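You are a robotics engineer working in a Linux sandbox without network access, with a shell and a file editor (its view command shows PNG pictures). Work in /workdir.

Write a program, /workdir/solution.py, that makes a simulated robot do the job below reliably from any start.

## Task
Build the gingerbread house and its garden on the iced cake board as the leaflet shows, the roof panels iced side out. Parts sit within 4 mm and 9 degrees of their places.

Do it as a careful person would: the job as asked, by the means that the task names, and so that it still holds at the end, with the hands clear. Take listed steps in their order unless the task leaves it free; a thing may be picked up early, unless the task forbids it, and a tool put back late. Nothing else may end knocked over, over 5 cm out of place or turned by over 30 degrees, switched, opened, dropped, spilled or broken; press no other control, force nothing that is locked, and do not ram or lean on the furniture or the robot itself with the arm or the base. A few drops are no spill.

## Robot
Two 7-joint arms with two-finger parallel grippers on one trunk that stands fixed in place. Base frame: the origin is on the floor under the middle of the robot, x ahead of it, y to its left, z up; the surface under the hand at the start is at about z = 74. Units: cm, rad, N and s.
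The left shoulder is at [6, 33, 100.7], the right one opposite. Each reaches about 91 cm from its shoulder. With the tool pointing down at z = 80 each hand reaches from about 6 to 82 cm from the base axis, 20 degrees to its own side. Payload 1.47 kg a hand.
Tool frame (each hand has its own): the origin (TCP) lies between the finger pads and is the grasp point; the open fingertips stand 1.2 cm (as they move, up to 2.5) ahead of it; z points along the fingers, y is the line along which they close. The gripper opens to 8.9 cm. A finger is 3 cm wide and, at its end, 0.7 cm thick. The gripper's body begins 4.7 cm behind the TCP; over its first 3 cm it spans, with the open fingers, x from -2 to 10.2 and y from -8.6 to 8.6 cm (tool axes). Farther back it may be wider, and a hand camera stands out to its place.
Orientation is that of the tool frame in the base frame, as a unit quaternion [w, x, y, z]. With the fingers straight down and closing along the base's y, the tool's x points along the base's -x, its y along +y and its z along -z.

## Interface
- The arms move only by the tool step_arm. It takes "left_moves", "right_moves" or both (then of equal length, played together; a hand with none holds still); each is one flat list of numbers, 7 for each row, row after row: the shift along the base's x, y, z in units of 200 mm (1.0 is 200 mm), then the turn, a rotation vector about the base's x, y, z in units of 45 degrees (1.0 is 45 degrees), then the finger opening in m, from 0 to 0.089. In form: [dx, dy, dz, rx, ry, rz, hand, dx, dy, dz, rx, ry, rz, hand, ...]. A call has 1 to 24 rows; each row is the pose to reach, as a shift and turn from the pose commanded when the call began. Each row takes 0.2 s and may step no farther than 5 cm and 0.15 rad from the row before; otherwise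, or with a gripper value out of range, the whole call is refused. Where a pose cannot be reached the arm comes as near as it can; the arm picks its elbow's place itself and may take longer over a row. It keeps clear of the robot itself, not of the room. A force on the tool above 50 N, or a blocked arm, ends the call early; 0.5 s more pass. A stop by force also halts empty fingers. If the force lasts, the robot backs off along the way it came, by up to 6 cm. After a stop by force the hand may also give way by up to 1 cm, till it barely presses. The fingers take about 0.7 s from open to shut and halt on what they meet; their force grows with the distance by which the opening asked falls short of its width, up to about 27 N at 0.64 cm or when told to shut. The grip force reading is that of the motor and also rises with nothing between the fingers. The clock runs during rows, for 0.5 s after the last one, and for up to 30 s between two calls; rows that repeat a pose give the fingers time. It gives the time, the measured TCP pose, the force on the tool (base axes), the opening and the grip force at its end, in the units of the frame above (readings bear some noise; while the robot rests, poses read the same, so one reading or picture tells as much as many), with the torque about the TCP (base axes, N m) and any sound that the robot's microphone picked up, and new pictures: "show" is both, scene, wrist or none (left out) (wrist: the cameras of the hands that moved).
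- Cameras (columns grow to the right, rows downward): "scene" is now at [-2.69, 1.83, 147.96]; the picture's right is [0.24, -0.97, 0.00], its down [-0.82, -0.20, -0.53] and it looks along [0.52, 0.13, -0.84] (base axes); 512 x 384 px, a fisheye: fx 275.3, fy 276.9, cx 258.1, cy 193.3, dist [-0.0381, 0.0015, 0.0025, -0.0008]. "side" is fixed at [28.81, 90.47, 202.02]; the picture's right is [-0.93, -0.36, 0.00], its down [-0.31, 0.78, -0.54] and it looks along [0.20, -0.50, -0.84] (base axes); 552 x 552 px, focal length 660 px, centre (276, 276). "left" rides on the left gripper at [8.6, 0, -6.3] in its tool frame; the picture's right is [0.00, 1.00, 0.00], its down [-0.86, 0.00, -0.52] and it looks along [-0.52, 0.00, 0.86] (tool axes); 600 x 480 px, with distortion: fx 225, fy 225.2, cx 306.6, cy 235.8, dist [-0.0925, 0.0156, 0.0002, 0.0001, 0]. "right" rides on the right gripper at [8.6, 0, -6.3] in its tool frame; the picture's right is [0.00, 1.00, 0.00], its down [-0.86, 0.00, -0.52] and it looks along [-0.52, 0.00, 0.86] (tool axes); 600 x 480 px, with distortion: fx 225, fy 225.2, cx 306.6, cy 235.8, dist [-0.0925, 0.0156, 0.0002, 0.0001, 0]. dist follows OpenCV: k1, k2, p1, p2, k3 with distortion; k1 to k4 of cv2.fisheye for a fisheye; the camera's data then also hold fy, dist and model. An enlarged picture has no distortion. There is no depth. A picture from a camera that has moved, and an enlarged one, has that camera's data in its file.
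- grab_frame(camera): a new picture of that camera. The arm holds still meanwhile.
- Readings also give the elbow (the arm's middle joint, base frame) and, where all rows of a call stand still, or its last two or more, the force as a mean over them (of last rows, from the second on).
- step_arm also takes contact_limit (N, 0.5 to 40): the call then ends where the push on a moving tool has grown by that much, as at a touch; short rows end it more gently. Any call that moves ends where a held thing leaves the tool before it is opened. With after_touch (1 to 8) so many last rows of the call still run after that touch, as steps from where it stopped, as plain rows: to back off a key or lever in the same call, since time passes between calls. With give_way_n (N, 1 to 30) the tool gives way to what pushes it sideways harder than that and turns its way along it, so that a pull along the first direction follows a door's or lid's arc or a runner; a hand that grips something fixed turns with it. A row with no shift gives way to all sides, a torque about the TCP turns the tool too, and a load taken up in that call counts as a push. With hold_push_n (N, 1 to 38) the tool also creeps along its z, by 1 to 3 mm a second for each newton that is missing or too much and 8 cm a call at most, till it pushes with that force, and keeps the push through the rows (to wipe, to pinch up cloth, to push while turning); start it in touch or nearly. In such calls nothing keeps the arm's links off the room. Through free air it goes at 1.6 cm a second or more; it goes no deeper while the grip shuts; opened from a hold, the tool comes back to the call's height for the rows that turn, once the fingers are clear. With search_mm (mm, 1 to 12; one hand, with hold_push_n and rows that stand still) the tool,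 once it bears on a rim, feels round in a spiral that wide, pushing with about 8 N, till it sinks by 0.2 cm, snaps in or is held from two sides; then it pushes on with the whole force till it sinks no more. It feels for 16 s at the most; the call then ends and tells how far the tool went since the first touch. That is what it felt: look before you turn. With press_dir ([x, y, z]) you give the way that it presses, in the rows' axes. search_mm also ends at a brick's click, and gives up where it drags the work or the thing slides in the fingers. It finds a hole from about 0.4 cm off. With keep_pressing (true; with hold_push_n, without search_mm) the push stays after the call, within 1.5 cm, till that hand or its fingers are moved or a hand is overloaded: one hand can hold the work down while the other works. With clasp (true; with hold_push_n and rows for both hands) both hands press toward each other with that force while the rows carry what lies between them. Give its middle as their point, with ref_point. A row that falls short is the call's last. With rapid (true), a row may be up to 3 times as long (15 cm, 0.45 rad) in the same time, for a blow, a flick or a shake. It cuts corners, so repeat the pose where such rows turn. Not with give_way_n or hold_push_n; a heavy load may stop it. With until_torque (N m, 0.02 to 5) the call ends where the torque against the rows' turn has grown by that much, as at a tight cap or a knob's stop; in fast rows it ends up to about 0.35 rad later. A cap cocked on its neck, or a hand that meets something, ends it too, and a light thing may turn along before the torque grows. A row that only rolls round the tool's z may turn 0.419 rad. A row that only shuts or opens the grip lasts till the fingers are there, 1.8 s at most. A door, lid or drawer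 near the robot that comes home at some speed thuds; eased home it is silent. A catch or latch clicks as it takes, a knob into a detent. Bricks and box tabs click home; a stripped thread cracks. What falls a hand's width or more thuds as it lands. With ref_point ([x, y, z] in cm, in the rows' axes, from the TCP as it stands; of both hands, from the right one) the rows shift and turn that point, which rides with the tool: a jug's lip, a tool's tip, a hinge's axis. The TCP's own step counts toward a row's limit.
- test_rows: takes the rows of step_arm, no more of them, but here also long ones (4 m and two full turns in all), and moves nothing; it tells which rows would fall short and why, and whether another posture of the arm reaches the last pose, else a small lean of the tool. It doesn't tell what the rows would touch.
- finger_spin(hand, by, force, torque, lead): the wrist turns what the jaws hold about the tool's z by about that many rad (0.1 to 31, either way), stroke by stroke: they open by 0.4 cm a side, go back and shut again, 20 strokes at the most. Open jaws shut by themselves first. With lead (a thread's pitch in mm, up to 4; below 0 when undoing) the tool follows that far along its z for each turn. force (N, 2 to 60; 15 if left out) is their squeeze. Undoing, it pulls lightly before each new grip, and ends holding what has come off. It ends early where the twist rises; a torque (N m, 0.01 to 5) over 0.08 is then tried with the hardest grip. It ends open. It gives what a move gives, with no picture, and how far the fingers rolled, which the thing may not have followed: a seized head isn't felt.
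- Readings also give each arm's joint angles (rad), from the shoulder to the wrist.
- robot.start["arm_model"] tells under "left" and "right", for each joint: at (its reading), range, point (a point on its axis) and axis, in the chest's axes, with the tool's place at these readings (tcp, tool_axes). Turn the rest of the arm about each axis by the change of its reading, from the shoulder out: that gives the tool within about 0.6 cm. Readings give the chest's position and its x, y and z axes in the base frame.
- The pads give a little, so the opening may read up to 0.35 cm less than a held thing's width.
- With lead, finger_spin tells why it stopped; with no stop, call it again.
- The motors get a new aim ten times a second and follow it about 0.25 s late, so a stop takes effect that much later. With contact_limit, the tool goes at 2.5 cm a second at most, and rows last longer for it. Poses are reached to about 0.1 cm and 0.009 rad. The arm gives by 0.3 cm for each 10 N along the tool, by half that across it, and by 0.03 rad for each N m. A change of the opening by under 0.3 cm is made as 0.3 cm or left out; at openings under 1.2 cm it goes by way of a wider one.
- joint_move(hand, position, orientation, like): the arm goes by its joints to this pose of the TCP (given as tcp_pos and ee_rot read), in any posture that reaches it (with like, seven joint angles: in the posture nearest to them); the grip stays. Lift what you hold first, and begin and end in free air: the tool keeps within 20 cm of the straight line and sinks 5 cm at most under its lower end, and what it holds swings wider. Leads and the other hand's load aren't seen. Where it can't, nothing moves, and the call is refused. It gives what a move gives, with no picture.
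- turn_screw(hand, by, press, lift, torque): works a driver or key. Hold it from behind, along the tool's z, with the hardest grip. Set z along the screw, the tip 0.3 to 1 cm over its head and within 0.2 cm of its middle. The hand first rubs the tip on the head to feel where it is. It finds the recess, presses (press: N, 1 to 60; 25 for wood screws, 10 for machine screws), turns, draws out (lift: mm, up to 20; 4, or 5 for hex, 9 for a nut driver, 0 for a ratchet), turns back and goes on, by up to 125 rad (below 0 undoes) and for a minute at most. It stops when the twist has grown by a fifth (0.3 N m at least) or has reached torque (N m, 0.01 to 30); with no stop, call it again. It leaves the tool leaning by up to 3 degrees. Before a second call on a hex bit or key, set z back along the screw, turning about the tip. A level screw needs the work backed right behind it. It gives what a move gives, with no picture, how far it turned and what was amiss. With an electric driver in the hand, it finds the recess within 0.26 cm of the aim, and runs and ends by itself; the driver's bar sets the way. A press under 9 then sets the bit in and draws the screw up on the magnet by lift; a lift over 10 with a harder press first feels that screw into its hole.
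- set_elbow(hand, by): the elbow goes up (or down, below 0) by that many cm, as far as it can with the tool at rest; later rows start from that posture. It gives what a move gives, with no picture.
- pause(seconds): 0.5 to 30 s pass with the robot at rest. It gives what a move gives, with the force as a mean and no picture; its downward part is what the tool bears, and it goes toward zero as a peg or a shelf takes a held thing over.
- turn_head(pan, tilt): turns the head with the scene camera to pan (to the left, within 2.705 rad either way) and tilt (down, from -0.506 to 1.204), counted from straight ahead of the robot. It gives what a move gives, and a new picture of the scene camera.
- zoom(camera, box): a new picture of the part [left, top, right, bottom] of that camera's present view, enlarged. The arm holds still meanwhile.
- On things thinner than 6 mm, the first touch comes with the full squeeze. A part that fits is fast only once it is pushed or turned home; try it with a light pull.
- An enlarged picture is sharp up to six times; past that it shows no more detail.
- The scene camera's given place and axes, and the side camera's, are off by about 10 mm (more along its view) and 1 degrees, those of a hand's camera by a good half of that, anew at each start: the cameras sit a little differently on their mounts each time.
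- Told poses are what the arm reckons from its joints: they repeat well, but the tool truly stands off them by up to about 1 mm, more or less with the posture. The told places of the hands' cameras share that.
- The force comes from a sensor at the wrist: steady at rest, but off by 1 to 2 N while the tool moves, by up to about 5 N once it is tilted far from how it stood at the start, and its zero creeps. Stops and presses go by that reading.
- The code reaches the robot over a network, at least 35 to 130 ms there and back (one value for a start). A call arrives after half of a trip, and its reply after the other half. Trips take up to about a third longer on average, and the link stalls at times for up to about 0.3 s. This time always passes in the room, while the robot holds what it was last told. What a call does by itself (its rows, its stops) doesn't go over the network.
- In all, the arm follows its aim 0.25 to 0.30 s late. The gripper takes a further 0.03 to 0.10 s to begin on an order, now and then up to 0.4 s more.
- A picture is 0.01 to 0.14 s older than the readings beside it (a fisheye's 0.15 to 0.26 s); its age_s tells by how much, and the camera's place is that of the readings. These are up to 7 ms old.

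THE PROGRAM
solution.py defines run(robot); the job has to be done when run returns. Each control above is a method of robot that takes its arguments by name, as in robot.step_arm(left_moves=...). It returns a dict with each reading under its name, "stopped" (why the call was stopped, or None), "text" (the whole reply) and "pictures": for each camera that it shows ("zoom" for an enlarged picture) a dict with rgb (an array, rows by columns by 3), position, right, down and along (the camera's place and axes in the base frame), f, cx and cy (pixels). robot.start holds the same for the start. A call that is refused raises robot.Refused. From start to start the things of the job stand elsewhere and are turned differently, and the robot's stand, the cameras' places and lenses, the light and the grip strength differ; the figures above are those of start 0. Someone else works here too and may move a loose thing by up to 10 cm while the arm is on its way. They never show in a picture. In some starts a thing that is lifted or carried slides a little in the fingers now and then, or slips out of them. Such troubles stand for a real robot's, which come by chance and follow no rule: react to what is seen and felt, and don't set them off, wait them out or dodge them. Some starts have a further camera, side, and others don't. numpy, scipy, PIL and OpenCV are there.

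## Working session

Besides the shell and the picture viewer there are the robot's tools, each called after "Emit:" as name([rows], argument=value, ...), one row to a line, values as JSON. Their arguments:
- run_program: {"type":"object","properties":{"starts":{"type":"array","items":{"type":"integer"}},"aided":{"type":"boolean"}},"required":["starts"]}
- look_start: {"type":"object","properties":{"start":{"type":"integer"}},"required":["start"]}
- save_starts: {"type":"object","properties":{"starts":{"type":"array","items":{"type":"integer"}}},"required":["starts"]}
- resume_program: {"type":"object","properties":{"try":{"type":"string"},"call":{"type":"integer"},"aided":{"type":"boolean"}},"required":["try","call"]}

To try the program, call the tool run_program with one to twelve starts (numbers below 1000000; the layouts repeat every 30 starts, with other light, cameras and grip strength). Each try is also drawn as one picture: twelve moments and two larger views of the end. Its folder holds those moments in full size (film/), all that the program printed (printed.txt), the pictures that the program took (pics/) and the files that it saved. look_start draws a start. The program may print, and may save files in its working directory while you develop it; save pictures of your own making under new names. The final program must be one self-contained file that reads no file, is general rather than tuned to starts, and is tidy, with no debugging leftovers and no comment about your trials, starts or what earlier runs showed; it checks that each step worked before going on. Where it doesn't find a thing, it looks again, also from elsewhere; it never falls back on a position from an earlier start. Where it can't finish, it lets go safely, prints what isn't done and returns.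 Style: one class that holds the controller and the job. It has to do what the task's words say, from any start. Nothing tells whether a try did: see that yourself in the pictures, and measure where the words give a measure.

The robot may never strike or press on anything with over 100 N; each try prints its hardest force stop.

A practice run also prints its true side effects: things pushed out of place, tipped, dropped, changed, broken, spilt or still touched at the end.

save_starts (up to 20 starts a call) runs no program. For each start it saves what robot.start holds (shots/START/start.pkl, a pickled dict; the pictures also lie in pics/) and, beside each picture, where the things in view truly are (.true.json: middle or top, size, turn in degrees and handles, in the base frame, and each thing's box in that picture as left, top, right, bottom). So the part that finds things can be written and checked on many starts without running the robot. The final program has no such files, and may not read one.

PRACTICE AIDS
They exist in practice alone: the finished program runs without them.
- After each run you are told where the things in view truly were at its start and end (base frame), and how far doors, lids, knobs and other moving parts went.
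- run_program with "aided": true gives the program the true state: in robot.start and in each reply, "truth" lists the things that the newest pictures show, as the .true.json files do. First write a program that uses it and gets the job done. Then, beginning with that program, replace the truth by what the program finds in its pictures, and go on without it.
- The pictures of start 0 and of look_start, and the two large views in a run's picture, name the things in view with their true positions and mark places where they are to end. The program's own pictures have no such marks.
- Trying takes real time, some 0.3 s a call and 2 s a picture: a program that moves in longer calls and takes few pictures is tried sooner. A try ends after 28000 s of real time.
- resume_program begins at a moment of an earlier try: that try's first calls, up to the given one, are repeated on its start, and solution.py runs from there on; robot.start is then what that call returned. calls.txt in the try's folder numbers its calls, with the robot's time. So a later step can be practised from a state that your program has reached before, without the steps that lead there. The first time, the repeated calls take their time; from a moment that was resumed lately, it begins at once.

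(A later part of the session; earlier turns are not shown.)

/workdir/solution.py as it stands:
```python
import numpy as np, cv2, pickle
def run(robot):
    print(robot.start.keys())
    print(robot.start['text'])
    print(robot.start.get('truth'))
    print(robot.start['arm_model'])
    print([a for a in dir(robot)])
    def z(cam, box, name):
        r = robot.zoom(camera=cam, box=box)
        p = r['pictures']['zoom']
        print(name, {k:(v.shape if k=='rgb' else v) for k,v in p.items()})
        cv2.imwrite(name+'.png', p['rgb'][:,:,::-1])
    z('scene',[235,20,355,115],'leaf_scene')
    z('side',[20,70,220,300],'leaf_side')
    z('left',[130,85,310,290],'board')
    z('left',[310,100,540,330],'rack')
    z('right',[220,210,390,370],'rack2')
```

View /workdir/runs/002_start0/film.png

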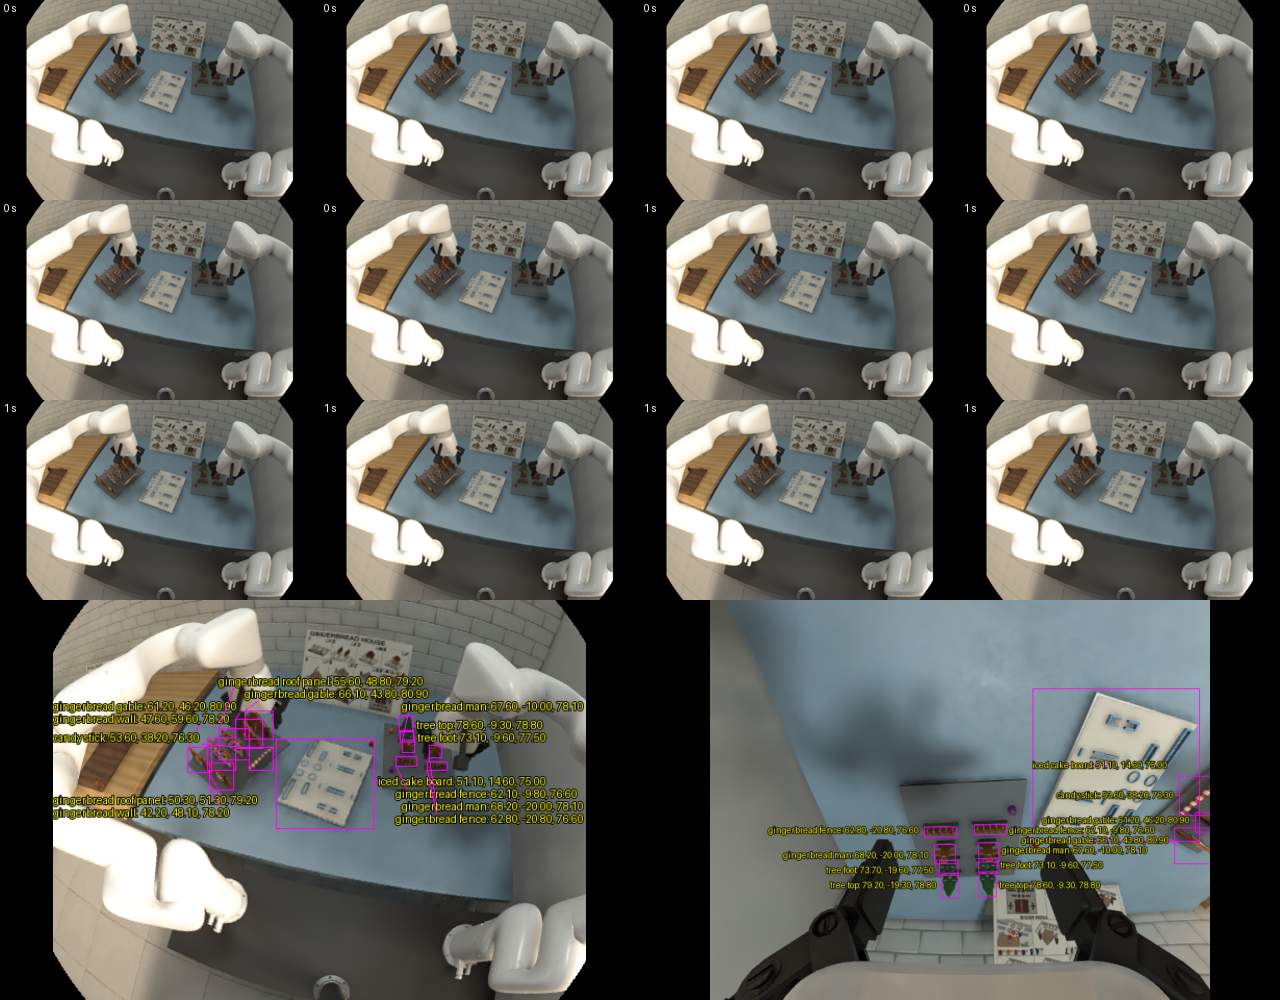

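View /workdir/runs/002_start0/leaf_scene.png

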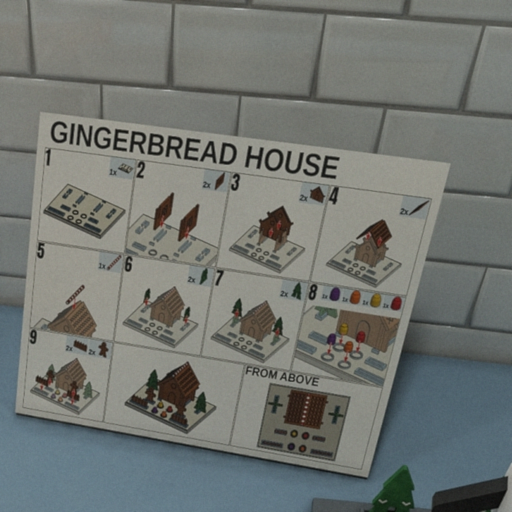

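View /workdir/runs/002_start0/leaf_side.png

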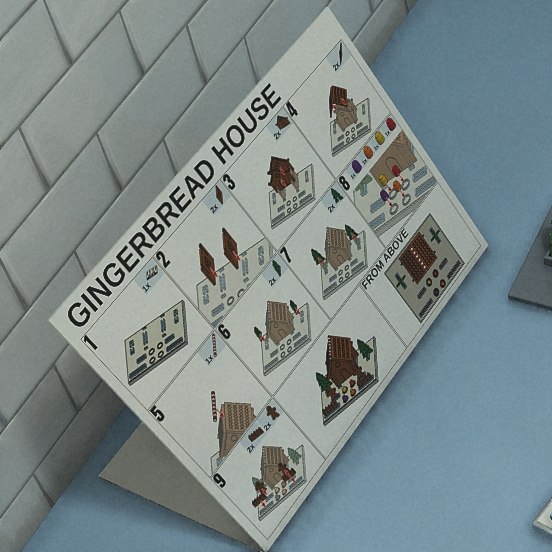

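View /workdir/runs/002_start0/board.png

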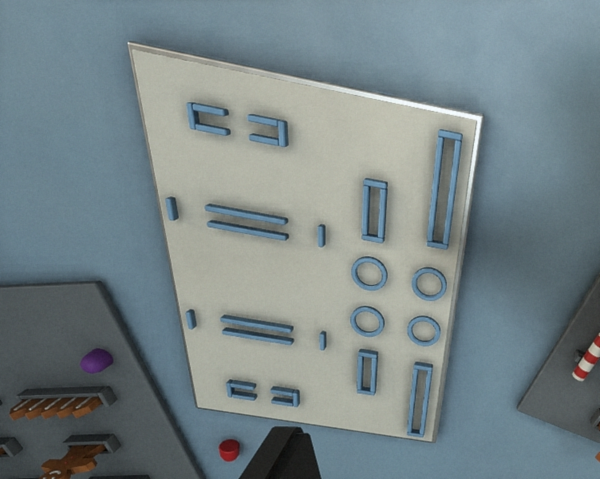

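View /workdir/runs/002_start0/rack.png

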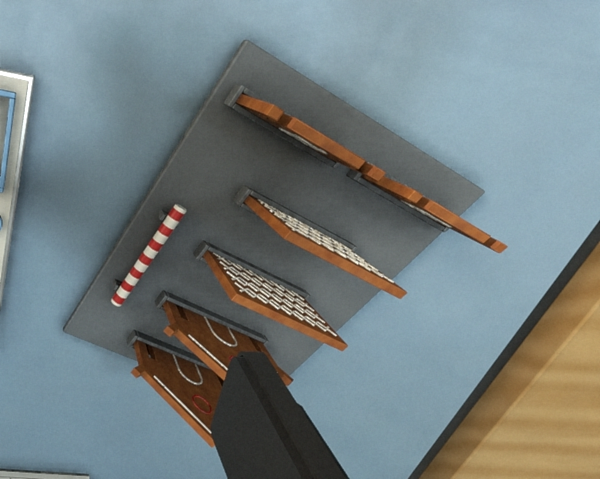

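View /workdir/runs/002_start0/rack2.png

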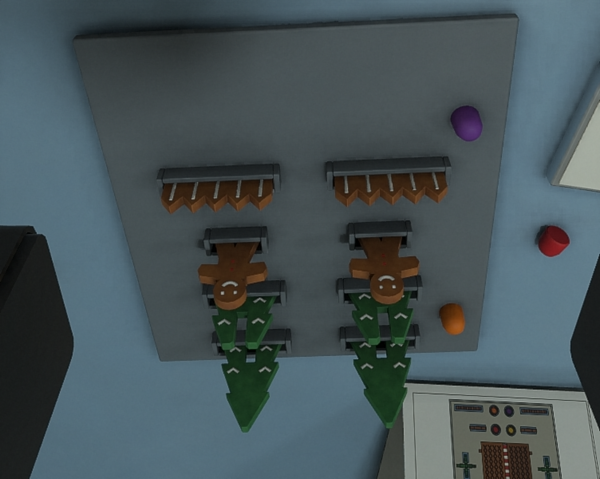

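```bash
cd /workdir && python3 - <<'EOF'
import pickle, numpy as np, cv2, json
ims=[]
for s in range(10):
    d=pickle.load(open(f'shots/{s}/start.pkl','rb'))
    print(s, list(d['pictures'].keys()), d['left_tcp_pos'], d['right_tcp_pos'], d['head pan, tilt'], d['chest position'])
    import glob
    seen={}
    for f in glob.glob(f'shots/{s}/pics/*.true.json'):
        for t in json.load(open(f))['things']:
            seen[(t['name'],tuple(t['centre']))]=t
    for k in sorted(seen): 
        t=seen[k]; print('    ',t['name'],t['centre'],t['size'],t['yaw'],t['tilt'])
    ims.append(d['pictures']['scene']['rgb'][:,:,::-1])
cv2.imwrite('pics/m.png', np.vstack([np.hstack(ims[i*3:i*3+3]) for i in range(3)]))
EOF
```

```text
0 ['scene', 'right', 'left', 'side'] [44.2, 29.94, 103.19] [43.8, -14.94, 101.95] [0.239, 1.007] [-0.01, 0.01, 100.7]
     candy stick [53.6, 38.2, 76.3] [11.0, 1.1, 1.1] -25.0 9
     gingerbread fence [62.1, -9.8, 76.6] [7.0, 0.7, 3.3] -86.0 0
     gingerbread fence [62.8, -20.8, 76.6] [7.0, 0.7, 3.3] -86.0 0
     gingerbread gable [61.2, 46.2, 80.9] [14.4, 0.7, 11.8] -115.0 0
     gingerbread gable [66.1, 43.8, 80.9] [14.4, 0.7, 11.8] -115.0 0
     gingerbread man [67.6, -10.0, 78.1] [4.6, 0.7, 6.2] -86.0 0
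     gingerbread man [68.2, -20.0, 78.1] [4.6, 0.7, 6.2] -86.0 0
     gingerbread roof panel [50.3, 51.3, 79.2] [11.5, 0.7, 8.4] -115.0 0
     gingerbread roof panel [55.6, 48.8, 79.2] [11.5, 0.7, 8.4] -115.0 0
     gingerbread wall [42.2, 48.1, 78.2] [10.0, 0.7, 6.4] -115.0 0
     gingerbread wall [47.6, 59.6, 78.2] [10.0, 0.7, 6.4] -115.0 0
     iced cake board [51.1, 14.6, 75.0] [29.0, 22.4, 2.1] 170.0 0
     tree foot [73.1, -9.6, 77.5] [5.2, 0.7, 5.0] -86.0 0
     tree foot [73.7, -19.6, 77.5] [5.2, 0.7, 5.0] -86.0 0
     tree top [78.6, -9.3, 78.8] [5.2, 0.7, 7.6] -86.0 0
     tree top [79.2, -19.3, 78.8] [5.2, 0.7, 7.6] -86.0 0
1 ['scene', 'right', 'left', 'side'] [40.36, 22.66, 106.64] [44.47, -12.93, 104.56] [0.461, 1.047] [0.02, 0.0, 100.7]
     candy stick [72.4, 45.4, 76.3] [11.0, 1.1, 1.1] 26.0 9
     gingerbread fence [60.0, -16.5, 76.6] [7.0, 0.7, 3.3] -90.0 0
     gingerbread fence [60.0, -5.5, 76.6] [7.0, 0.7, 3.3] -90.0 0
     gingerbread gable [71.0, 56.3, 80.9] [14.4, 0.7, 11.8] -64.0 0
     gingerbread gable [76.0, 58.7, 80.9] [14.4, 0.7, 11.8] -64.0 0
     gingerbread man [65.5, -16.0, 78.1] [4.6, 0.7, 6.2] -90.0 0
     gingerbread man [65.5, -6.0, 78.1] [4.6, 0.7, 6.2] -90.0 0
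     gingerbread roof panel [60.2, 51.1, 79.2] [11.5, 0.7, 8.4] -64.0 0
     gingerbread roof panel [65.4, 53.6, 79.2] [11.5, 0.7, 8.4] -64.0 0
     gingerbread wall [52.0, 54.2, 78.2] [10.0, 0.7, 6.4] -64.0 0
     gingerbread wall [57.6, 42.7, 78.2] [10.0, 0.7, 6.4] -64.0 0
     iced cake board [68.8, 19.2, 75.0] [29.0, 22.4, 2.1] 175.0 0
     tree foot [71.0, -16.0, 77.5] [5.2, 0.7, 5.0] -90.0 0
     tree foot [71.0, -6.0, 77.5] [5.2, 0.7, 5.0] -90.0 0
     tree top [76.5, -16.0, 78.8] [5.2, 0.7, 7.6] -90.0 0
     tree top [76.5, -6.0, 78.8] [5.2, 0.7, 7.6] -90.0 0
2 ['scene', 'right', 'left', 'side'] [45.8, 21.09, 101.37] [41.92, -19.73, 103.72] [0.023, 0.836] [-0.01, 0.01, 100.7]
     candy stick [70.0, 27.8, 76.3] [11.0, 1.1, 1.1] 6.0 9
     gingerbread fence [60.0, -31.5, 76.6] [7.0, 0.7, 3.3] -90.0 0
     gingerbread fence [60.0, -20.5, 76.6] [7.0, 0.7, 3.3] -90.0 0
     gingerbread gable [72.4, 38.5, 80.9] [14.4, 0.7, 11.8] -84.0 0
     gingerbread gable [77.9, 39.0, 80.9] [14.4, 0.7, 11.8] -84.0 0
     gingerbread man [65.5, -31.0, 78.1] [4.6, 0.7, 6.2] -90.0 0
     gingerbread man [65.5, -21.0, 78.1] [4.6, 0.7, 6.2] -90.0 0
     gingerbread roof panel [60.5, 37.3, 79.2] [11.5, 0.7, 8.4] -84.0 0
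     gingerbread roof panel [66.3, 37.9, 79.2] [11.5, 0.7, 8.4] -84.0 0
     gingerbread wall [53.9, 43.1, 78.2] [10.0, 0.7, 6.4] -84.0 0
     gingerbread wall [55.2, 30.3, 78.2] [10.0, 0.7, 6.4] -84.0 0
     iced cake board [62.4, 8.5, 75.0] [29.0, 22.4, 2.1] -172.0 0
     tree foot [71.0, -31.0, 77.5] [5.2, 0.7, 5.0] -90.0 0
     tree foot [71.0, -21.0, 77.5] [5.2, 0.7, 5.0] -90.0 0
     tree top [76.5, -31.0, 78.8] [5.2, 0.7, 7.6] -90.0 0
     tree top [76.5, -21.0, 78.8] [5.2, 0.7, 7.6] -90.0 0
3 ['scene', 'right', 'left', 'side'] [39.32, 24.43, 108.76] [36.88, -58.52, 107.84] [0.115, 0.819] [-0.01, -0.0, 100.72]
     candy stick [65.1, 40.0, 76.3] [11.0, 1.1, 1.1] -22.0 9
     gingerbread fence [51.6, -16.1, 76.6] [7.0, 0.7, 3.3] -75.0 0
     gingerbread fence [54.5, -26.7, 76.6] [7.0, 0.7, 3.3] -75.0 0
     gingerbread gable [72.2, 48.4, 80.9] [14.4, 0.7, 11.8] -112.0 0
     gingerbread gable [77.3, 46.4, 80.9] [14.4, 0.7, 11.8] -112.0 0
     gingerbread man [57.1, -15.1, 78.1] [4.6, 0.7, 6.2] -75.0 0
     gingerbread man [59.7, -24.7, 78.1] [4.6, 0.7, 6.2] -75.0 0
     gingerbread roof panel [61.1, 52.9, 79.2] [11.5, 0.7, 8.4] -112.0 0
     gingerbread roof panel [66.5, 50.7, 79.2] [11.5, 0.7, 8.4] -112.0 0
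     gingerbread wall [53.1, 49.1, 78.2] [10.0, 0.7, 6.4] -112.0 0
     gingerbread wall [57.9, 61.0, 78.2] [10.0, 0.7, 6.4] -112.0 0
     iced cake board [69.1, 16.5, 75.0] [29.0, 22.4, 2.1] 0.0 0
     tree foot [62.4, -13.7, 77.5] [5.2, 0.7, 5.0] -75.0 0
     tree foot [65.0, -23.3, 77.5] [5.2, 0.7, 5.0] -75.0 0
     tree top [67.7, -12.2, 78.8] [5.2, 0.7, 7.6] -75.0 0
     tree top [70.3, -21.9, 78.8] [5.2, 0.7, 7.6] -75.0 0
4 ['scene', 'right', 'left', 'side'] [45.06, 10.46, 101.83] [38.08, -26.3, 108.71] [-0.047, 1.011] [-0.01, 0.01, 100.69]
     candy stick [56.8, 20.4, 76.3] [11.0, 1.1, 1.1] -6.0 9
     gingerbread fence [53.4, -26.4, 76.6] [7.0, 0.7, 3.3] -88.0 0
     gingerbread fence [53.8, -37.4, 76.6] [7.0, 0.7, 3.3] -88.0 0
     gingerbread gable [61.3, 30.4, 80.9] [14.4, 0.7, 11.8] -96.0 0
     gingerbread gable [66.8, 29.9, 80.9] [14.4, 0.7, 11.8] -96.0 0
     gingerbread man [58.9, -26.7, 78.1] [4.6, 0.7, 6.2] -88.0 0
     gingerbread man [59.3, -36.7, 78.1] [4.6, 0.7, 6.2] -88.0 0
     gingerbread roof panel [49.4, 31.6, 79.2] [11.5, 0.7, 8.4] -96.0 0
     gingerbread roof panel [55.1, 31.0, 79.2] [11.5, 0.7, 8.4] -96.0 0
     gingerbread wall [42.8, 25.8, 78.2] [10.0, 0.7, 6.4] -96.0 0
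     gingerbread wall [44.0, 38.6, 78.2] [10.0, 0.7, 6.4] -96.0 0
     iced cake board [66.1, -0.3, 75.0] [29.0, 22.4, 2.1] -85.0 0
     tree foot [64.4, -26.5, 77.5] [5.2, 0.7, 5.0] -88.0 0
     tree foot [64.8, -36.5, 77.5] [5.2, 0.7, 5.0] -88.0 0
     tree top [69.9, -26.3, 78.8] [5.2, 0.7, 7.6] -88.0 0
     tree top [70.3, -36.3, 78.8] [5.2, 0.7, 7.6] -88.0 0
5 ['scene', 'right', 'left', 'side'] [47.65, 25.0, 101.85] [45.89, -19.07, 99.85] [-0.171, 1.201] [-0.01, 0.0, 100.7]
     candy stick [73.6, 31.1, 76.3] [11.0, 1.1, 1.1] 3.0 9
     gingerbread fence [60.0, -26.5, 76.6] [7.0, 0.7, 3.3] -90.0 0
     gingerbread fence [60.0, -15.5, 76.6] [7.0, 0.7, 3.3] -90.0 0
     gingerbread gable [76.5, 41.7, 80.9] [14.4, 0.7, 11.8] -87.0 0
     gingerbread gable [82.0, 41.9, 80.9] [14.4, 0.7, 11.8] -87.0 0
     gingerbread man [65.5, -26.0, 78.1] [4.6, 0.7, 6.2] -90.0 0
     gingerbread man [65.5, -16.0, 78.1] [4.6, 0.7, 6.2] -90.0 0
     gingerbread roof panel [64.6, 41.1, 79.2] [11.5, 0.7, 8.4] -87.0 0
     gingerbread roof panel [70.4, 41.4, 79.2] [11.5, 0.7, 8.4] -87.0 0
     gingerbread wall [58.3, 47.2, 78.2] [10.0, 0.7, 6.4] -87.0 0
     gingerbread wall [58.9, 34.4, 78.2] [10.0, 0.7, 6.4] -87.0 0
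     iced cake board [48.6, 10.5, 75.0] [29.0, 22.4, 2.1] -18.0 0
     tree foot [71.0, -26.0, 77.5] [5.2, 0.7, 5.0] -90.0 0
     tree foot [71.0, -16.0, 77.5] [5.2, 0.7, 5.0] -90.0 0
     tree top [76.5, -26.0, 78.8] [5.2, 0.7, 7.6] -90.0 0
     tree top [76.5, -16.0, 78.8] [5.2, 0.7, 7.6] -90.0 0
6 ['scene', 'right', 'left', 'side'] [44.57, 12.65, 105.25] [47.49, -30.21, 104.48] [-0.08, 0.822] [0.01, 0.01, 100.68]
     candy stick [76.8, 27.8, 76.3] [11.0, 1.1, 1.1] -1.0 9
     gingerbread fence [59.6, -34.8, 76.6] [7.0, 0.7, 3.3] -100.0 0
     gingerbread fence [61.5, -23.9, 76.6] [7.0, 0.7, 3.3] -100.0 0
     gingerbread gable [80.5, 38.2, 80.9] [14.4, 0.7, 11.8] -91.0 0
     gingerbread gable [86.0, 38.1, 80.9] [14.4, 0.7, 11.8] -91.0 0
     gingerbread man [65.1, -35.2, 78.1] [4.6, 0.7, 6.2] -100.0 0
     gingerbread man [66.8, -25.4, 78.1] [4.6, 0.7, 6.2] -100.0 0
     gingerbread roof panel [68.5, 38.4, 79.2] [11.5, 0.7, 8.4] -91.0 0
     gingerbread roof panel [74.3, 38.3, 79.2] [11.5, 0.7, 8.4] -91.0 0
     gingerbread wall [62.4, 32.1, 78.2] [10.0, 0.7, 6.4] -91.0 0
     gingerbread wall [62.6, 44.9, 78.2] [10.0, 0.7, 6.4] -91.0 0
     iced cake board [64.5, 1.3, 75.0] [29.0, 22.4, 2.1] 176.0 0
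     tree foot [70.5, -36.2, 77.5] [5.2, 0.7, 5.0] -100.0 0
     tree foot [72.3, -26.3, 77.5] [5.2, 0.7, 5.0] -100.0 0
     tree top [76.0, -37.1, 78.8] [5.2, 0.7, 7.6] -100.0 0
     tree top [77.7, -27.3, 78.8] [5.2, 0.7, 7.6] -100.0 0
7 ['scene', 'right', 'left', 'side'] [48.54, 22.38, 100.17] [44.93, -11.2, 99.27] [-0.161, 1.178] [0.0, -0.02, 100.69]
     candy stick [56.5, 39.8, 76.3] [11.0, 1.1, 1.1] -23.0 9
     gingerbread fence [61.0, -5.1, 76.6] [7.0, 0.7, 3.3] -84.0 0
     gingerbread fence [62.2, -16.0, 76.6] [7.0, 0.7, 3.3] -84.0 0
     gingerbread gable [63.9, 48.0, 80.9] [14.4, 0.7, 11.8] -113.0 0
     gingerbread gable [68.9, 45.8, 80.9] [14.4, 0.7, 11.8] -113.0 0
     gingerbread man [66.5, -4.9, 78.1] [4.6, 0.7, 6.2] -84.0 0
     gingerbread man [67.6, -14.9, 78.1] [4.6, 0.7, 6.2] -84.0 0
     gingerbread roof panel [52.9, 52.7, 79.2] [11.5, 0.7, 8.4] -113.0 0
     gingerbread roof panel [58.2, 50.4, 79.2] [11.5, 0.7, 8.4] -113.0 0
     gingerbread wall [44.8, 49.2, 78.2] [10.0, 0.7, 6.4] -113.0 0
     gingerbread wall [49.9, 61.0, 78.2] [10.0, 0.7, 6.4] -113.0 0
     iced cake board [62.7, 19.0, 75.0] [29.0, 22.4, 2.1] -178.0 0
     tree foot [71.9, -4.3, 77.5] [5.2, 0.7, 5.0] -84.0 0
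     tree foot [73.1, -14.3, 77.5] [5.2, 0.7, 5.0] -84.0 0
     tree top [77.4, -3.7, 78.8] [5.2, 0.7, 7.6] -84.0 0
     tree top [78.5, -13.6, 78.8] [5.2, 0.7, 7.6] -84.0 0
8 ['scene', 'right', 'left', 'side'] [47.42, 24.52, 101.14] [40.45, -22.52, 107.09] [-0.045, 0.791] [-0.02, 0.01, 100.7]
     candy stick [67.6, 33.4, 76.3] [11.0, 1.1, 1.1] -13.0 9
     gingerbread fence [60.2, -28.0, 76.6] [7.0, 0.7, 3.3] -99.0 0
     gingerbread fence [61.8, -17.2, 76.6] [7.0, 0.7, 3.3] -99.0 0
     gingerbread gable [73.4, 42.7, 80.9] [14.4, 0.7, 11.8] -103.0 0
     gingerbread gable [78.7, 41.4, 80.9] [14.4, 0.7, 11.8] -103.0 0
     gingerbread man [65.7, -28.4, 78.1] [4.6, 0.7, 6.2] -99.0 0
     gingerbread man [67.2, -18.5, 78.1] [4.6, 0.7, 6.2] -99.0 0
     gingerbread roof panel [61.7, 45.4, 79.2] [11.5, 0.7, 8.4] -103.0 0
     gingerbread roof panel [67.3, 44.1, 79.2] [11.5, 0.7, 8.4] -103.0 0
     gingerbread wall [54.4, 40.6, 78.2] [10.0, 0.7, 6.4] -103.0 0
     gingerbread wall [57.3, 53.0, 78.2] [10.0, 0.7, 6.4] -103.0 0
     iced cake board [61.9, 8.4, 75.0] [29.0, 22.4, 2.1] -7.0 0
     tree foot [71.1, -29.2, 77.5] [5.2, 0.7, 5.0] -99.0 0
     tree foot [72.6, -19.3, 77.5] [5.2, 0.7, 5.0] -99.0 0
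     tree top [76.6, -30.0, 78.8] [5.2, 0.7, 7.6] -99.0 0
     tree top [78.1, -20.1, 78.8] [5.2, 0.7, 7.6] -99.0 0
9 ['scene', 'right', 'left', 'side'] [43.87, 14.66, 101.66] [41.84, -19.78, 107.83] [0.257, 0.794] [0.01, 0.01, 100.7]
     candy stick [72.7, 35.6, 76.3] [11.0, 1.1, 1.1] 8.0 9
     gingerbread fence [61.0, -30.0, 76.6] [7.0, 0.7, 3.3] -96.0 0
     gingerbread fence [62.2, -19.1, 76.6] [7.0, 0.7, 3.3] -96.0 0
     gingerbread gable [74.8, 46.4, 80.9] [14.4, 0.7, 11.8] -82.0 0
     gingerbread gable [80.2, 47.1, 80.9] [14.4, 0.7, 11.8] -82.0 0
     gingerbread man [66.5, -30.1, 78.1] [4.6, 0.7, 6.2] -96.0 0
     gingerbread man [67.6, -20.2, 78.1] [4.6, 0.7, 6.2] -96.0 0
     gingerbread roof panel [62.9, 44.7, 79.2] [11.5, 0.7, 8.4] -82.0 0
     gingerbread roof panel [68.6, 45.5, 79.2] [11.5, 0.7, 8.4] -82.0 0
     gingerbread wall [56.0, 50.3, 78.2] [10.0, 0.7, 6.4] -82.0 0
     gingerbread wall [57.8, 37.6, 78.2] [10.0, 0.7, 6.4] -82.0 0
     iced cake board [56.9, 10.9, 75.0] [29.0, 22.4, 2.1] -9.0 0
     tree foot [72.0, -30.7, 77.5] [5.2, 0.7, 5.0] -96.0 0
     tree foot [73.1, -20.8, 77.5] [5.2, 0.7, 5.0] -96.0 0
     tree top [77.5, -31.3, 78.8] [5.2, 0.7, 7.6] -96.0 0
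     tree top [78.6, -21.4, 78.8] [5.2, 0.7, 7.6] -96.0 0
```

View /workdir/pics/m.png

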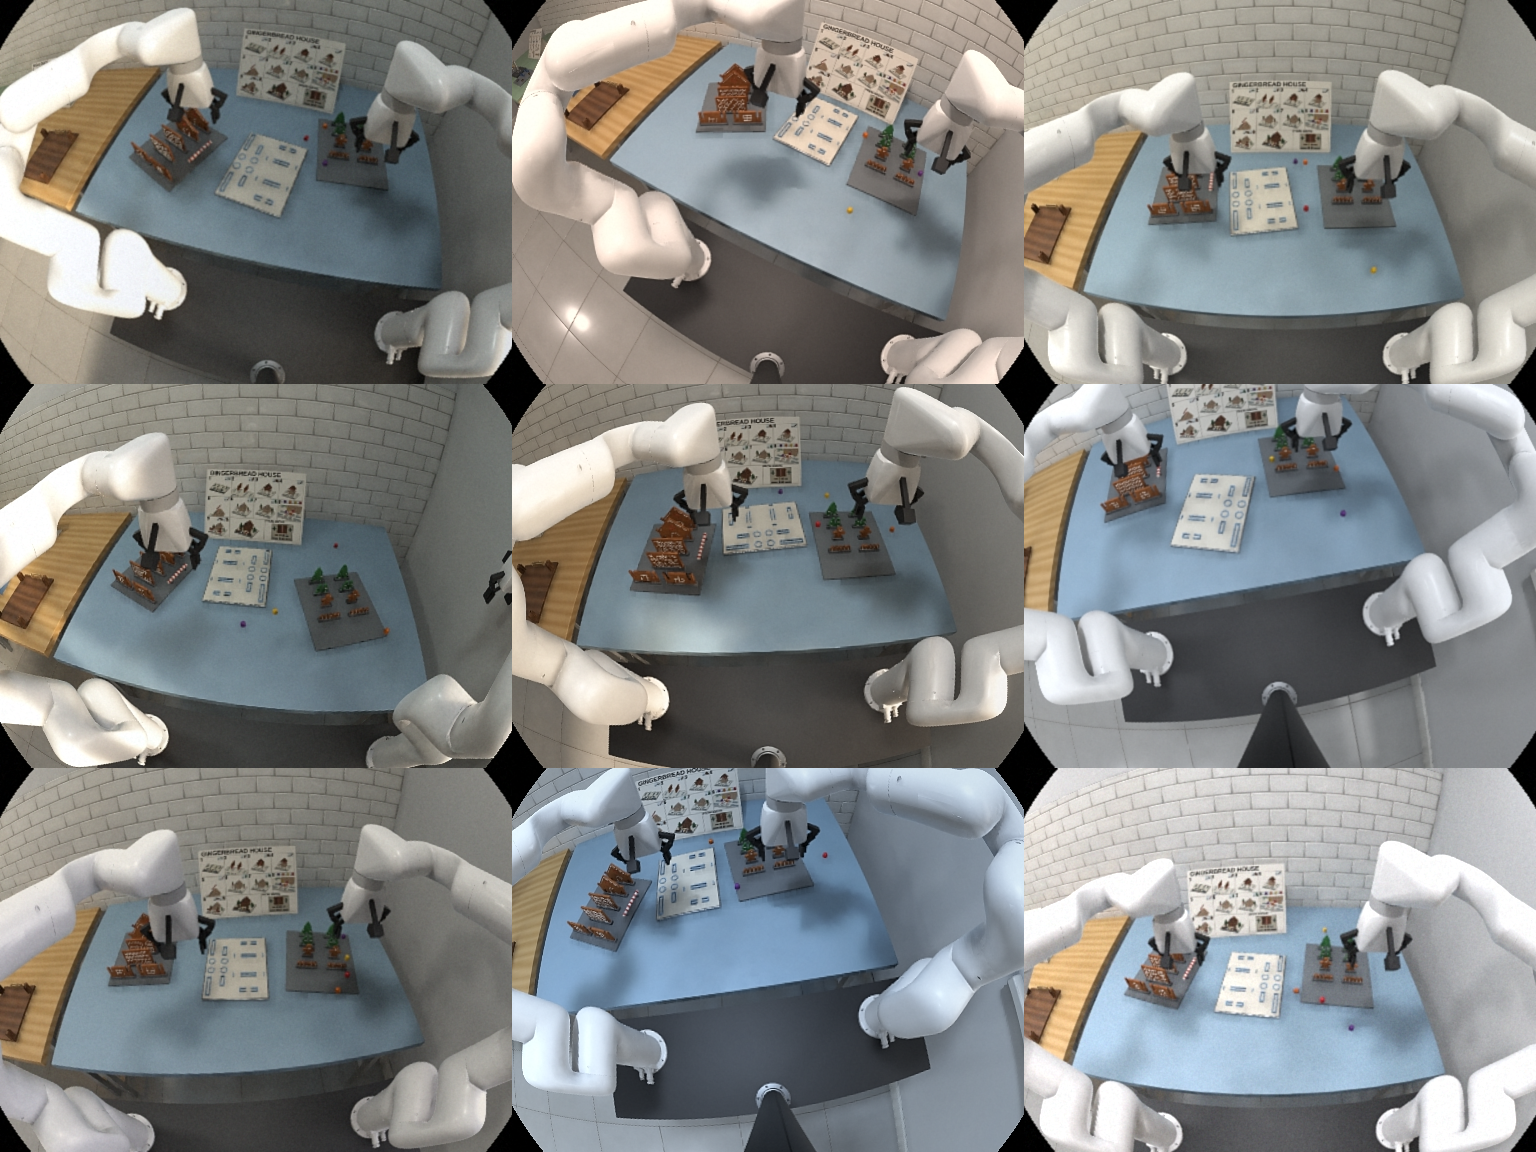

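```bash
cd /workdir && python3 - <<'EOF'
import pickle
d=pickle.load(open('shots/0/start.pkl','rb'))
for k,v in d.items():
    if k not in('text','pictures','arm_model','truth'): print(k,repr(v))
for c,p in d['pictures'].items(): print(c,{k:(v.shape if k=='rgb' else v) for k,v in p.items()})
for s in range(10):
    d=pickle.load(open(f'shots/{s}/start.pkl','rb'))
    for c in ('left','right','scene'):
        p=d['pictures'][c]; print(s,c,p['rgb'].shape,p['f'],p['fy'],p['cx'],p['cy'],p['dist'],p['model'],p['position'])
EOF
cat runs/002_start0/calls.txt
mkdir -p dev
cat > dev/base.py <<'EOF'
import numpy as np, cv2, pickle, os, sys
from scipy.spatial.transform import Rotation as Rot
DOWN = np.diag([-1.0, 1.0, -1.0])
def rz(a): return Rot.from_euler('z', a, degrees=True).as_matrix()
def ry(a): return Rot.from_euler('y', a, degrees=True).as_matrix()
def rx(a): return Rot.from_euler('x', a, degrees=True).as_matrix()
class X:
    def __init__(s, robot):
        s.r = robot; s.last = robot.start; s.n=0; s.log=[]
        s.open = {h: min(0.089,robot.start[h+'_opening']/100) for h in ('left','right')}
    def pose(s, h):
        q = s.last[h+'_ee_rot']
        return np.array(s.last[h+'_tcp_pos'], float), Rot.from_quat([q[1],q[2],q[3],q[0]]).as_matrix()
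    def move(s, h, p=None, R=None, o=None, step=4.0, ang=0.13, hold=1, **kw):
        if o is not None: s.open[h] = o/100
        while True:
            p0, R0 = s.pose(h)
            if p is None: p = p0
            if R is None: R = R0
            d = np.array(p) - p0; w = Rot.from_matrix(R @ R0.T).as_rotvec()
            n = max(1, int(np.ceil(max(np.linalg.norm(d)/step, np.linalg.norm(w)/ang))))
            m = min(n, 24-hold)
            rows = [[*(d*k/n/20), *(w*k/n/(np.pi/4)), s.open[h]] for k in list(range(1,m+1))+[m]*hold]
            s.last = s.r.step_arm(**{h+'_moves': [float(x) for r in rows for x in r]}, **kw)
            if s.last['stopped']: print('STOP', s.last['stopped'])
            if m == n or s.last['stopped']: break
        p1,R1 = s.pose(h)
        print(h, 'at', p1, 'err', np.round(p1-p,2), round(np.linalg.norm(Rot.from_matrix(R@R1.T).as_rotvec()),4), 'F', s.last[h+'_contact_force'], 'o', s.last[h+'_opening'], s.last[h+'_grasp_force'], 'q', s.last[h+'_joint angles'])
        return s.last
    def look_from(s, h, cam, target, up=(0,0,1)):
        a = np.array(target,float)-cam; a/=np.linalg.norm(a)
        r = np.cross(np.array(up,float), a); r/=np.linalg.norm(r)
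        d = np.cross(a, r)
        C = np.array([[0,1,0],[-0.856,0,-0.517],[-0.517,0,0.856]]).T
        R = np.array([r,d,a]).T @ C.T
        return s.move(h, np.array(cam)-R@[8.6,0,-6.3], R)
    def save(s, name, p):
        cv2.imwrite(name+'.png', p['rgb'][:,:,::-1])
        q=dict(p); q['state']={k:v for k,v in s.last.items() if k not in ('pictures','text','arm_model')}
        pickle.dump(q, open(name+'.pkl','wb'))
    def grab(s, cam, name):
        r = s.r.grab_frame(camera=cam); p = r['pictures'][cam]; s.save(name,p); return p
    def zoom(s, cam, box, name):
        r = s.r.zoom(camera=cam, box=[int(b) for b in box]); p = r['pictures']['zoom']; s.save(name,p); return p
EOF
cat > dev/p1.py <<'EOF'
def run(robot):
    x = X(robot)
    print(os.getcwd(), os.path.exists('/workdir/dev/base.py'))
    x.look_from('left', [62,18,106], [90,14,85])
    print(x.last['text'])
    p = x.grab('left','a')
    for i,(cx,cy) in enumerate([(u,v) for v in (170,240,310) for u in (190,270,350,430)]):
        x.zoom('left',[cx-60,cy-48,cx+60,cy+48],f'leaf{i}')
EOF
cat dev/base.py dev/p1.py > solution.py
```

```text
stopped None
t 0.0
left_tcp_pos [44.2, 29.94, 103.19]
left_ee_rot [0.0, -0.001, 1.0, 0.0]
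left_contact_force [0.0, 0.0, 0.0]
left_moment [0.0, 0.0, 0.0]
left_opening 8.87
left_grasp_force 0.1
left_joint angles [1.237, -0.604, -0.909, 2.155, -0.471, 1.407, -2.632]
left_elbow [5.3, 47.61, 126.68]
right_tcp_pos [43.8, -14.94, 101.95]
right_ee_rot [0.0, -0.001, 1.0, 0.0]
right_contact_force [0.0, 0.0, 0.0]
right_moment [0.0, 0.0, 0.0]
right_opening 8.87
right_grasp_force 0.1
right_joint angles [1.454, -0.335, -0.888, 2.093, -0.269, 1.274, -2.468]
right_elbow [9.31, -39.91, 129.49]
chest position [-0.01, 0.01, 100.7]
chest axes [[1.0, 0.0004, 0.0], [-0.0004, 1.0, 0.0], [0.0, 0.0, 1.0]]
head pan, tilt [0.239, 1.007]
scene {'position': array([ -2.69,   1.83, 147.96]), 'right': array([ 0.2373, -0.9714,  0.    ]), 'down': array([-0.8208, -0.2005, -0.5349]), 'along': array([ 0.5196,  0.1269, -0.8449]), 'f': 275.3, 'cx': 258.1, 'cy': 193.3, 'fy': 276.9, 'dist': array([-0.0381,  0.0015,  0.0025, -0.0008]), 'model': 'fisheye', 'age_s': 0.227, 'rgb': (384, 512, 3)}
right {'position': array([ 35.14, -15.01, 108.2 ]), 'right': array([-0.    ,  1.    ,  0.0014]), 'down': array([ 8.559e-01, -6.000e-04,  5.171e-01]), 'along': array([ 0.5171,  0.0012, -0.8559]), 'f': 225.0, 'cx': 306.6, 'cy': 235.8, 'fy': 225.2, 'dist': array([-0.0925,  0.0156,  0.0002,  0.0001,  0.    ]), 'model': 'radial', 'age_s': 0.04, 'rgb': (480, 600, 3)}
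left {'position': array([ 35.51,  30.  , 109.51]), 'right': array([2.e-04, 1.e+00, 7.e-04]), 'down': array([ 8.558e-01, -4.000e-04,  5.174e-01]), 'along': array([ 5.174e-01,  5.000e-04, -8.558e-01]), 'f': 225.0, 'cx': 306.6, 'cy': 235.8, 'fy': 225.2, 'dist': array([-0.0925,  0.0156,  0.0002,  0.0001,  0.    ]), 'model': 'radial', 'age_s': 0.031, 'rgb': (480, 600, 3)}
side {'position': array([ 28.81,  90.47, 202.02]), 'right': array([-0.9311, -0.3647,  0.    ]), 'down': array([-0.3065,  0.7824, -0.5422]), 'along': array([ 0.1978, -0.5048, -0.8403]), 'f': 659.8, 'cx': 276.0, 'cy': 276.0, 'age_s': 0.101, 'rgb': (552, 552, 3)}
0 left (480, 600, 3) 225.0 225.2 306.6 235.8 [-0.0925  0.0156  0.0002  0.0001  0.    ] radial [ 35.51  30.   109.51]
0 right (480, 600, 3) 225.0 225.2 306.6 235.8 [-0.0925  0.0156  0.0002  0.0001  0.    ] radial [ 35.14 -15.01 108.2 ]
0 scene (384, 512, 3) 275.3 276.9 258.1 193.3 [-0.0381  0.0015  0.0025 -0.0008] fisheye [ -2.69   1.83 147.96]
1 left (480, 600, 3) 225.0 225.2 306.6 235.8 [-0.0925  0.0156  0.0002  0.0001  0.    ] radial [ 31.68  22.68 113.  ]
1 right (480, 600, 3) 225.0 225.2 306.6 235.8 [-0.0925  0.0156  0.0002  0.0001  0.    ] radial [ 35.82 -12.95 110.81]
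1 scene (384, 512, 3) 275.3 276.9 258.1 193.3 [-0.0381  0.0015  0.0025 -0.0008] fisheye [ -3.55   3.3  147.65]
2 left (480, 600, 3) 225.0 225.2 306.6 235.8 [-0.0925  0.0156  0.0002  0.0001  0.    ] radial [ 37.1   21.1  107.71]
2 right (480, 600, 3) 225.0 225.2 306.6 235.8 [-0.0925  0.0156  0.0002  0.0001  0.    ] radial [ 33.32 -19.76 109.97]
2 scene (384, 512, 3) 275.3 276.9 258.1 193.3 [-0.0381  0.0015  0.0025 -0.0008] fisheye [ -1.3    0.19 149.38]
3 left (480, 600, 3) 225.0 225.2 306.6 235.8 [-0.0925  0.0156  0.0002  0.0001  0.    ] radial [ 30.77  24.44 115.12]
3 right (480, 600, 3) 225.0 225.2 306.6 235.8 [-0.0925  0.0156  0.0002  0.0001  0.    ] radial [ 28.26 -58.46 114.11]
3 scene (384, 512, 3) 275.3 276.9 258.1 193.3 [-0.0381  0.0015  0.0025 -0.0008] fisheye [ -1.25   1.03 149.54]
4 left (480, 600, 3) 225.0 225.2 306.6 235.8 [-0.0925  0.0156  0.0002  0.0001  0.    ] radial [ 36.49  10.37 108.16]
4 right (480, 600, 3) 225.0 225.2 306.6 235.8 [-0.0925  0.0156  0.0002  0.0001  0.    ] radial [ 29.5  -26.24 114.94]
4 scene (384, 512, 3) 275.3 276.9 258.1 193.3 [-0.0381  0.0015  0.0025 -0.0008] fisheye [ -2.51  -0.36 147.93]
5 left (480, 600, 3) 225.0 225.2 306.6 235.8 [-0.0925  0.0156  0.0002  0.0001  0.    ] radial [ 39.09  25.03 108.18]
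5 right (480, 600, 3) 225.0 225.2 306.6 235.8 [-0.0925  0.0156  0.0002  0.0001  0.    ] radial [ 37.22 -19.04 106.11]
5 scene (384, 512, 3) 275.3 276.9 258.1 193.3 [-0.0381  0.0015  0.0025 -0.0008] fisheye [ -4.15  -1.04 146.61]
6 left (480, 600, 3) 225.0 225.2 306.6 235.8 [-0.0925  0.0156  0.0002  0.0001  0.    ] radial [ 35.84  12.59 111.59]
6 right (480, 600, 3) 225.0 225.2 306.6 235.8 [-0.0925  0.0156  0.0002  0.0001  0.    ] radial [ 38.94 -30.3  110.73]
6 scene (384, 512, 3) 275.3 276.9 258.1 193.3 [-0.0381  0.0015  0.0025 -0.0008] fisheye [ -1.24  -0.71 149.5 ]
7 left (480, 600, 3) 225.0 225.2 306.6 235.8 [-0.0925  0.0156  0.0002  0.0001  0.    ] radial [ 39.8   22.28 106.49]
7 right (480, 600, 3) 225.0 225.2 306.6 235.8 [-0.0925  0.0156  0.0002  0.0001  0.    ] radial [ 36.39 -11.22 105.53]
7 scene (384, 512, 3) 275.3 276.9 258.1 193.3 [-0.0381  0.0015  0.0025 -0.0008] fisheye [ -3.95  -1.   146.75]
8 left (480, 600, 3) 225.0 225.2 306.6 235.8 [-0.0925  0.0156  0.0002  0.0001  0.    ] radial [ 38.68  24.5  107.48]
8 right (480, 600, 3) 225.0 225.2 306.6 235.8 [-0.0925  0.0156  0.0002  0.0001  0.    ] radial [ 31.83 -22.61 113.36]
8 scene (384, 512, 3) 275.3 276.9 258.1 193.3 [-0.0381  0.0015  0.0025 -0.0008] fisheye [ -1.04  -0.41 149.78]
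9 left (480, 600, 3) 225.0 225.2 306.6 235.8 [-0.0925  0.0156  0.0002  0.0001  0.    ] radial [ 35.26  14.74 108.01]
9 right (480, 600, 3) 225.0 225.2 306.6 235.8 [-0.0925  0.0156  0.0002  0.0001  0.    ] radial [ 33.13 -19.82 114.09]
9 scene (384, 512, 3) 275.3 276.9 258.1 193.3 [-0.0381  0.0015  0.0025 -0.0008] fisheye [ -1.35   2.33 149.76]
1 0.1 s zoom
2 0.2 s zoom
3 0.3 s zoom
4 0.4 s zoom
5 0.5 s zoom
```

Emit:
run_program(starts=[0])

```text
start 0: the program ran to its end; ended at 4 s after 14 calls; force stops 0; side effects: none; picture: runs/003_start0/film.png
truly, at the start (base frame, cm): iced cake board middle [51.1, 14.6, 75.0], turned 170.0 degrees; gingerbread wall middle [47.6, 59.6, 78.2], turned -115.0 degrees; gingerbread gable middle [61.2, 46.2, 80.9], turned -115.0 degrees; gingerbread roof panel middle [50.3, 51.3, 79.2], turned -115.0 degrees; tree foot middle [73.1, -9.6, 77.5], turned -86.0 degrees; tree top middle [78.6, -9.3, 78.8], turned -86.0 degrees; gingerbread man middle [67.6, -10.0, 78.1], turned -86.0 degrees; gingerbread fence middle [62.1, -9.8, 76.6], turned -86.0 degrees; gingerbread wall middle [42.2, 48.1, 78.2], turned -115.0 degrees; gingerbread gable middle [66.1, 43.8, 80.9], turned -115.0 degrees; gingerbread roof panel middle [55.6, 48.8, 79.2], turned -115.0 degrees; tree foot middle [73.7, -19.6, 77.5], turned -86.0 degrees; tree top middle [79.2, -19.3, 78.8], turned -86.0 degrees; gingerbread man middle [68.2, -20.0, 78.1], turned -86.0 degrees; gingerbread fence middle [62.8, -20.8, 76.6], turned -86.0 degrees; candy stick middle [53.6, 38.2, 76.3], turned -25.0 degrees
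truly, at the end (base frame, cm): iced cake board middle [51.1, 14.6, 75.0], turned 170.0 degrees; gingerbread wall middle [47.6, 59.6, 78.2], turned -115.0 degrees; gingerbread gable middle [61.2, 46.2, 80.9], turned -115.0 degrees; gingerbread roof panel middle [50.3, 51.3, 79.2], turned -115.0 degrees; tree foot middle [73.1, -9.6, 77.5], turned -86.0 degrees; tree top middle [78.6, -9.3, 78.8], turned -86.0 degrees; gingerbread man middle [67.6, -10.0, 78.1], turned -86.0 degrees; gingerbread fence middle [62.1, -9.8, 76.6], turned -86.0 degrees; gingerbread wall middle [42.2, 48.1, 78.2], turned -115.0 degrees; gingerbread gable middle [66.1, 43.8, 80.9], turned -115.0 degrees; gingerbread roof panel middle [55.6, 48.8, 79.2], turned -115.0 degrees; tree foot middle [73.7, -19.6, 77.5], turned -86.0 degrees; tree top middle [79.2, -19.3, 78.8], turned -86.0 degrees; gingerbread man middle [68.2, -20.0, 78.1], turned -86.0 degrees; gingerbread fence middle [62.8, -20.8, 76.6], turned -86.0 degrees; candy stick middle [53.6, 38.2, 76.3], turned -25.0 degrees
/workdir/runs/003_start0 True
left at [ 72.21  16.53 103.49] err [-0.03 -0.01  0.06] 0.0053 F [0.2, -0.5, 0.1] o 8.87 0.1 q [2.677, -0.66, -2.086, 1.379, -0.75, 1.079, -2.651]
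t: 2.5
left_tcp_pos: [72.21, 16.53, 103.49]
left_ee_rot: [0.192, 0.072, 0.979, -0.013]
left_contact_force: [0.2, -0.5, 0.1]
left_moment: [0.07, 0.02, 0.03]
left_opening: 8.87
left_grasp_force: 0.1
left_joint angles: [2.677, -0.66, -2.086, 1.379, -0.75, 1.079, -2.651]
left_elbow: [25.91, 37.91, 122.29]
right_tcp_pos: [43.81, -14.94, 101.96]
right_ee_rot: [0.0, -0.001, 1.0, 0.0]
right_contact_force: [-0.1, 0.1, 0.0]
right_moment: [-0.02, -0.02, -0.01]
right_opening: 8.87
right_grasp_force: 0.1
right_joint angles: [1.454, -0.333, -0.888, 2.093, -0.269, 1.274, -2.468]
right_elbow: [9.31, -39.91, 129.49]
left joints allow a turn about the tool's z of: [0.524, -5.934]
chest position: [-0.01, 0.01, 100.7]
chest axes: [[1.0, -0.0001, 0.0], [0.0001, 1.0, 0.0], [0.0, 0.0, 1.0]]
head pan, tilt: [0.239, 1.007]
```

```bash
cd /workdir/runs/003_start0 && cat > /workdir/dev/mont.py <<'EOF'
import sys, cv2, numpy as np
def mont(files, cols, out='/workdir/pics/m.png', scale=1.0, rot=False, gain=1.0):
    ims=[cv2.imread(f) if isinstance(f,str) else f for f in files]
    if rot: ims=[cv2.rotate(i,cv2.ROTATE_180) for i in ims]
    h=max(i.shape[0] for i in ims); w=max(i.shape[1] for i in ims)
    rows=(len(ims)+cols-1)//cols
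    M=np.zeros((rows*h,cols*w,3),np.uint8)
    for k,i in enumerate(ims):
        M[(k//cols)*h:(k//cols)*h+i.shape[0],(k%cols)*w:(k%cols)*w+i.shape[1]]=i
    if scale!=1: M=cv2.resize(M,None,fx=scale,fy=scale,interpolation=cv2.INTER_AREA if scale<1 else cv2.INTER_CUBIC)
    if gain!=1: M=np.clip(M*gain,0,255).astype(np.uint8)
    cv2.imwrite(out,M)
if __name__=='__main__':
    import argparse
    a=argparse.ArgumentParser(); a.add_argument('files',nargs='+'); a.add_argument('-c',type=int,default=2); a.add_argument('-s',type=float,default=1); a.add_argument('-r',action='store_true'); a.add_argument('-g',type=float,default=1); a.add_argument('-o',default='/workdir/pics/m.png')
    a=a.parse_args(); mont(a.files,a.c,a.o,a.s,a.r,a.g)
EOF
python3 /workdir/dev/mont.py leaf11.png leaf10.png leaf9.png leaf8.png leaf7.png leaf6.png leaf5.png leaf4.png leaf3.png leaf2.png leaf1.png leaf0.png -c 4 -r -s 0.7
```

```text
(no output)
```

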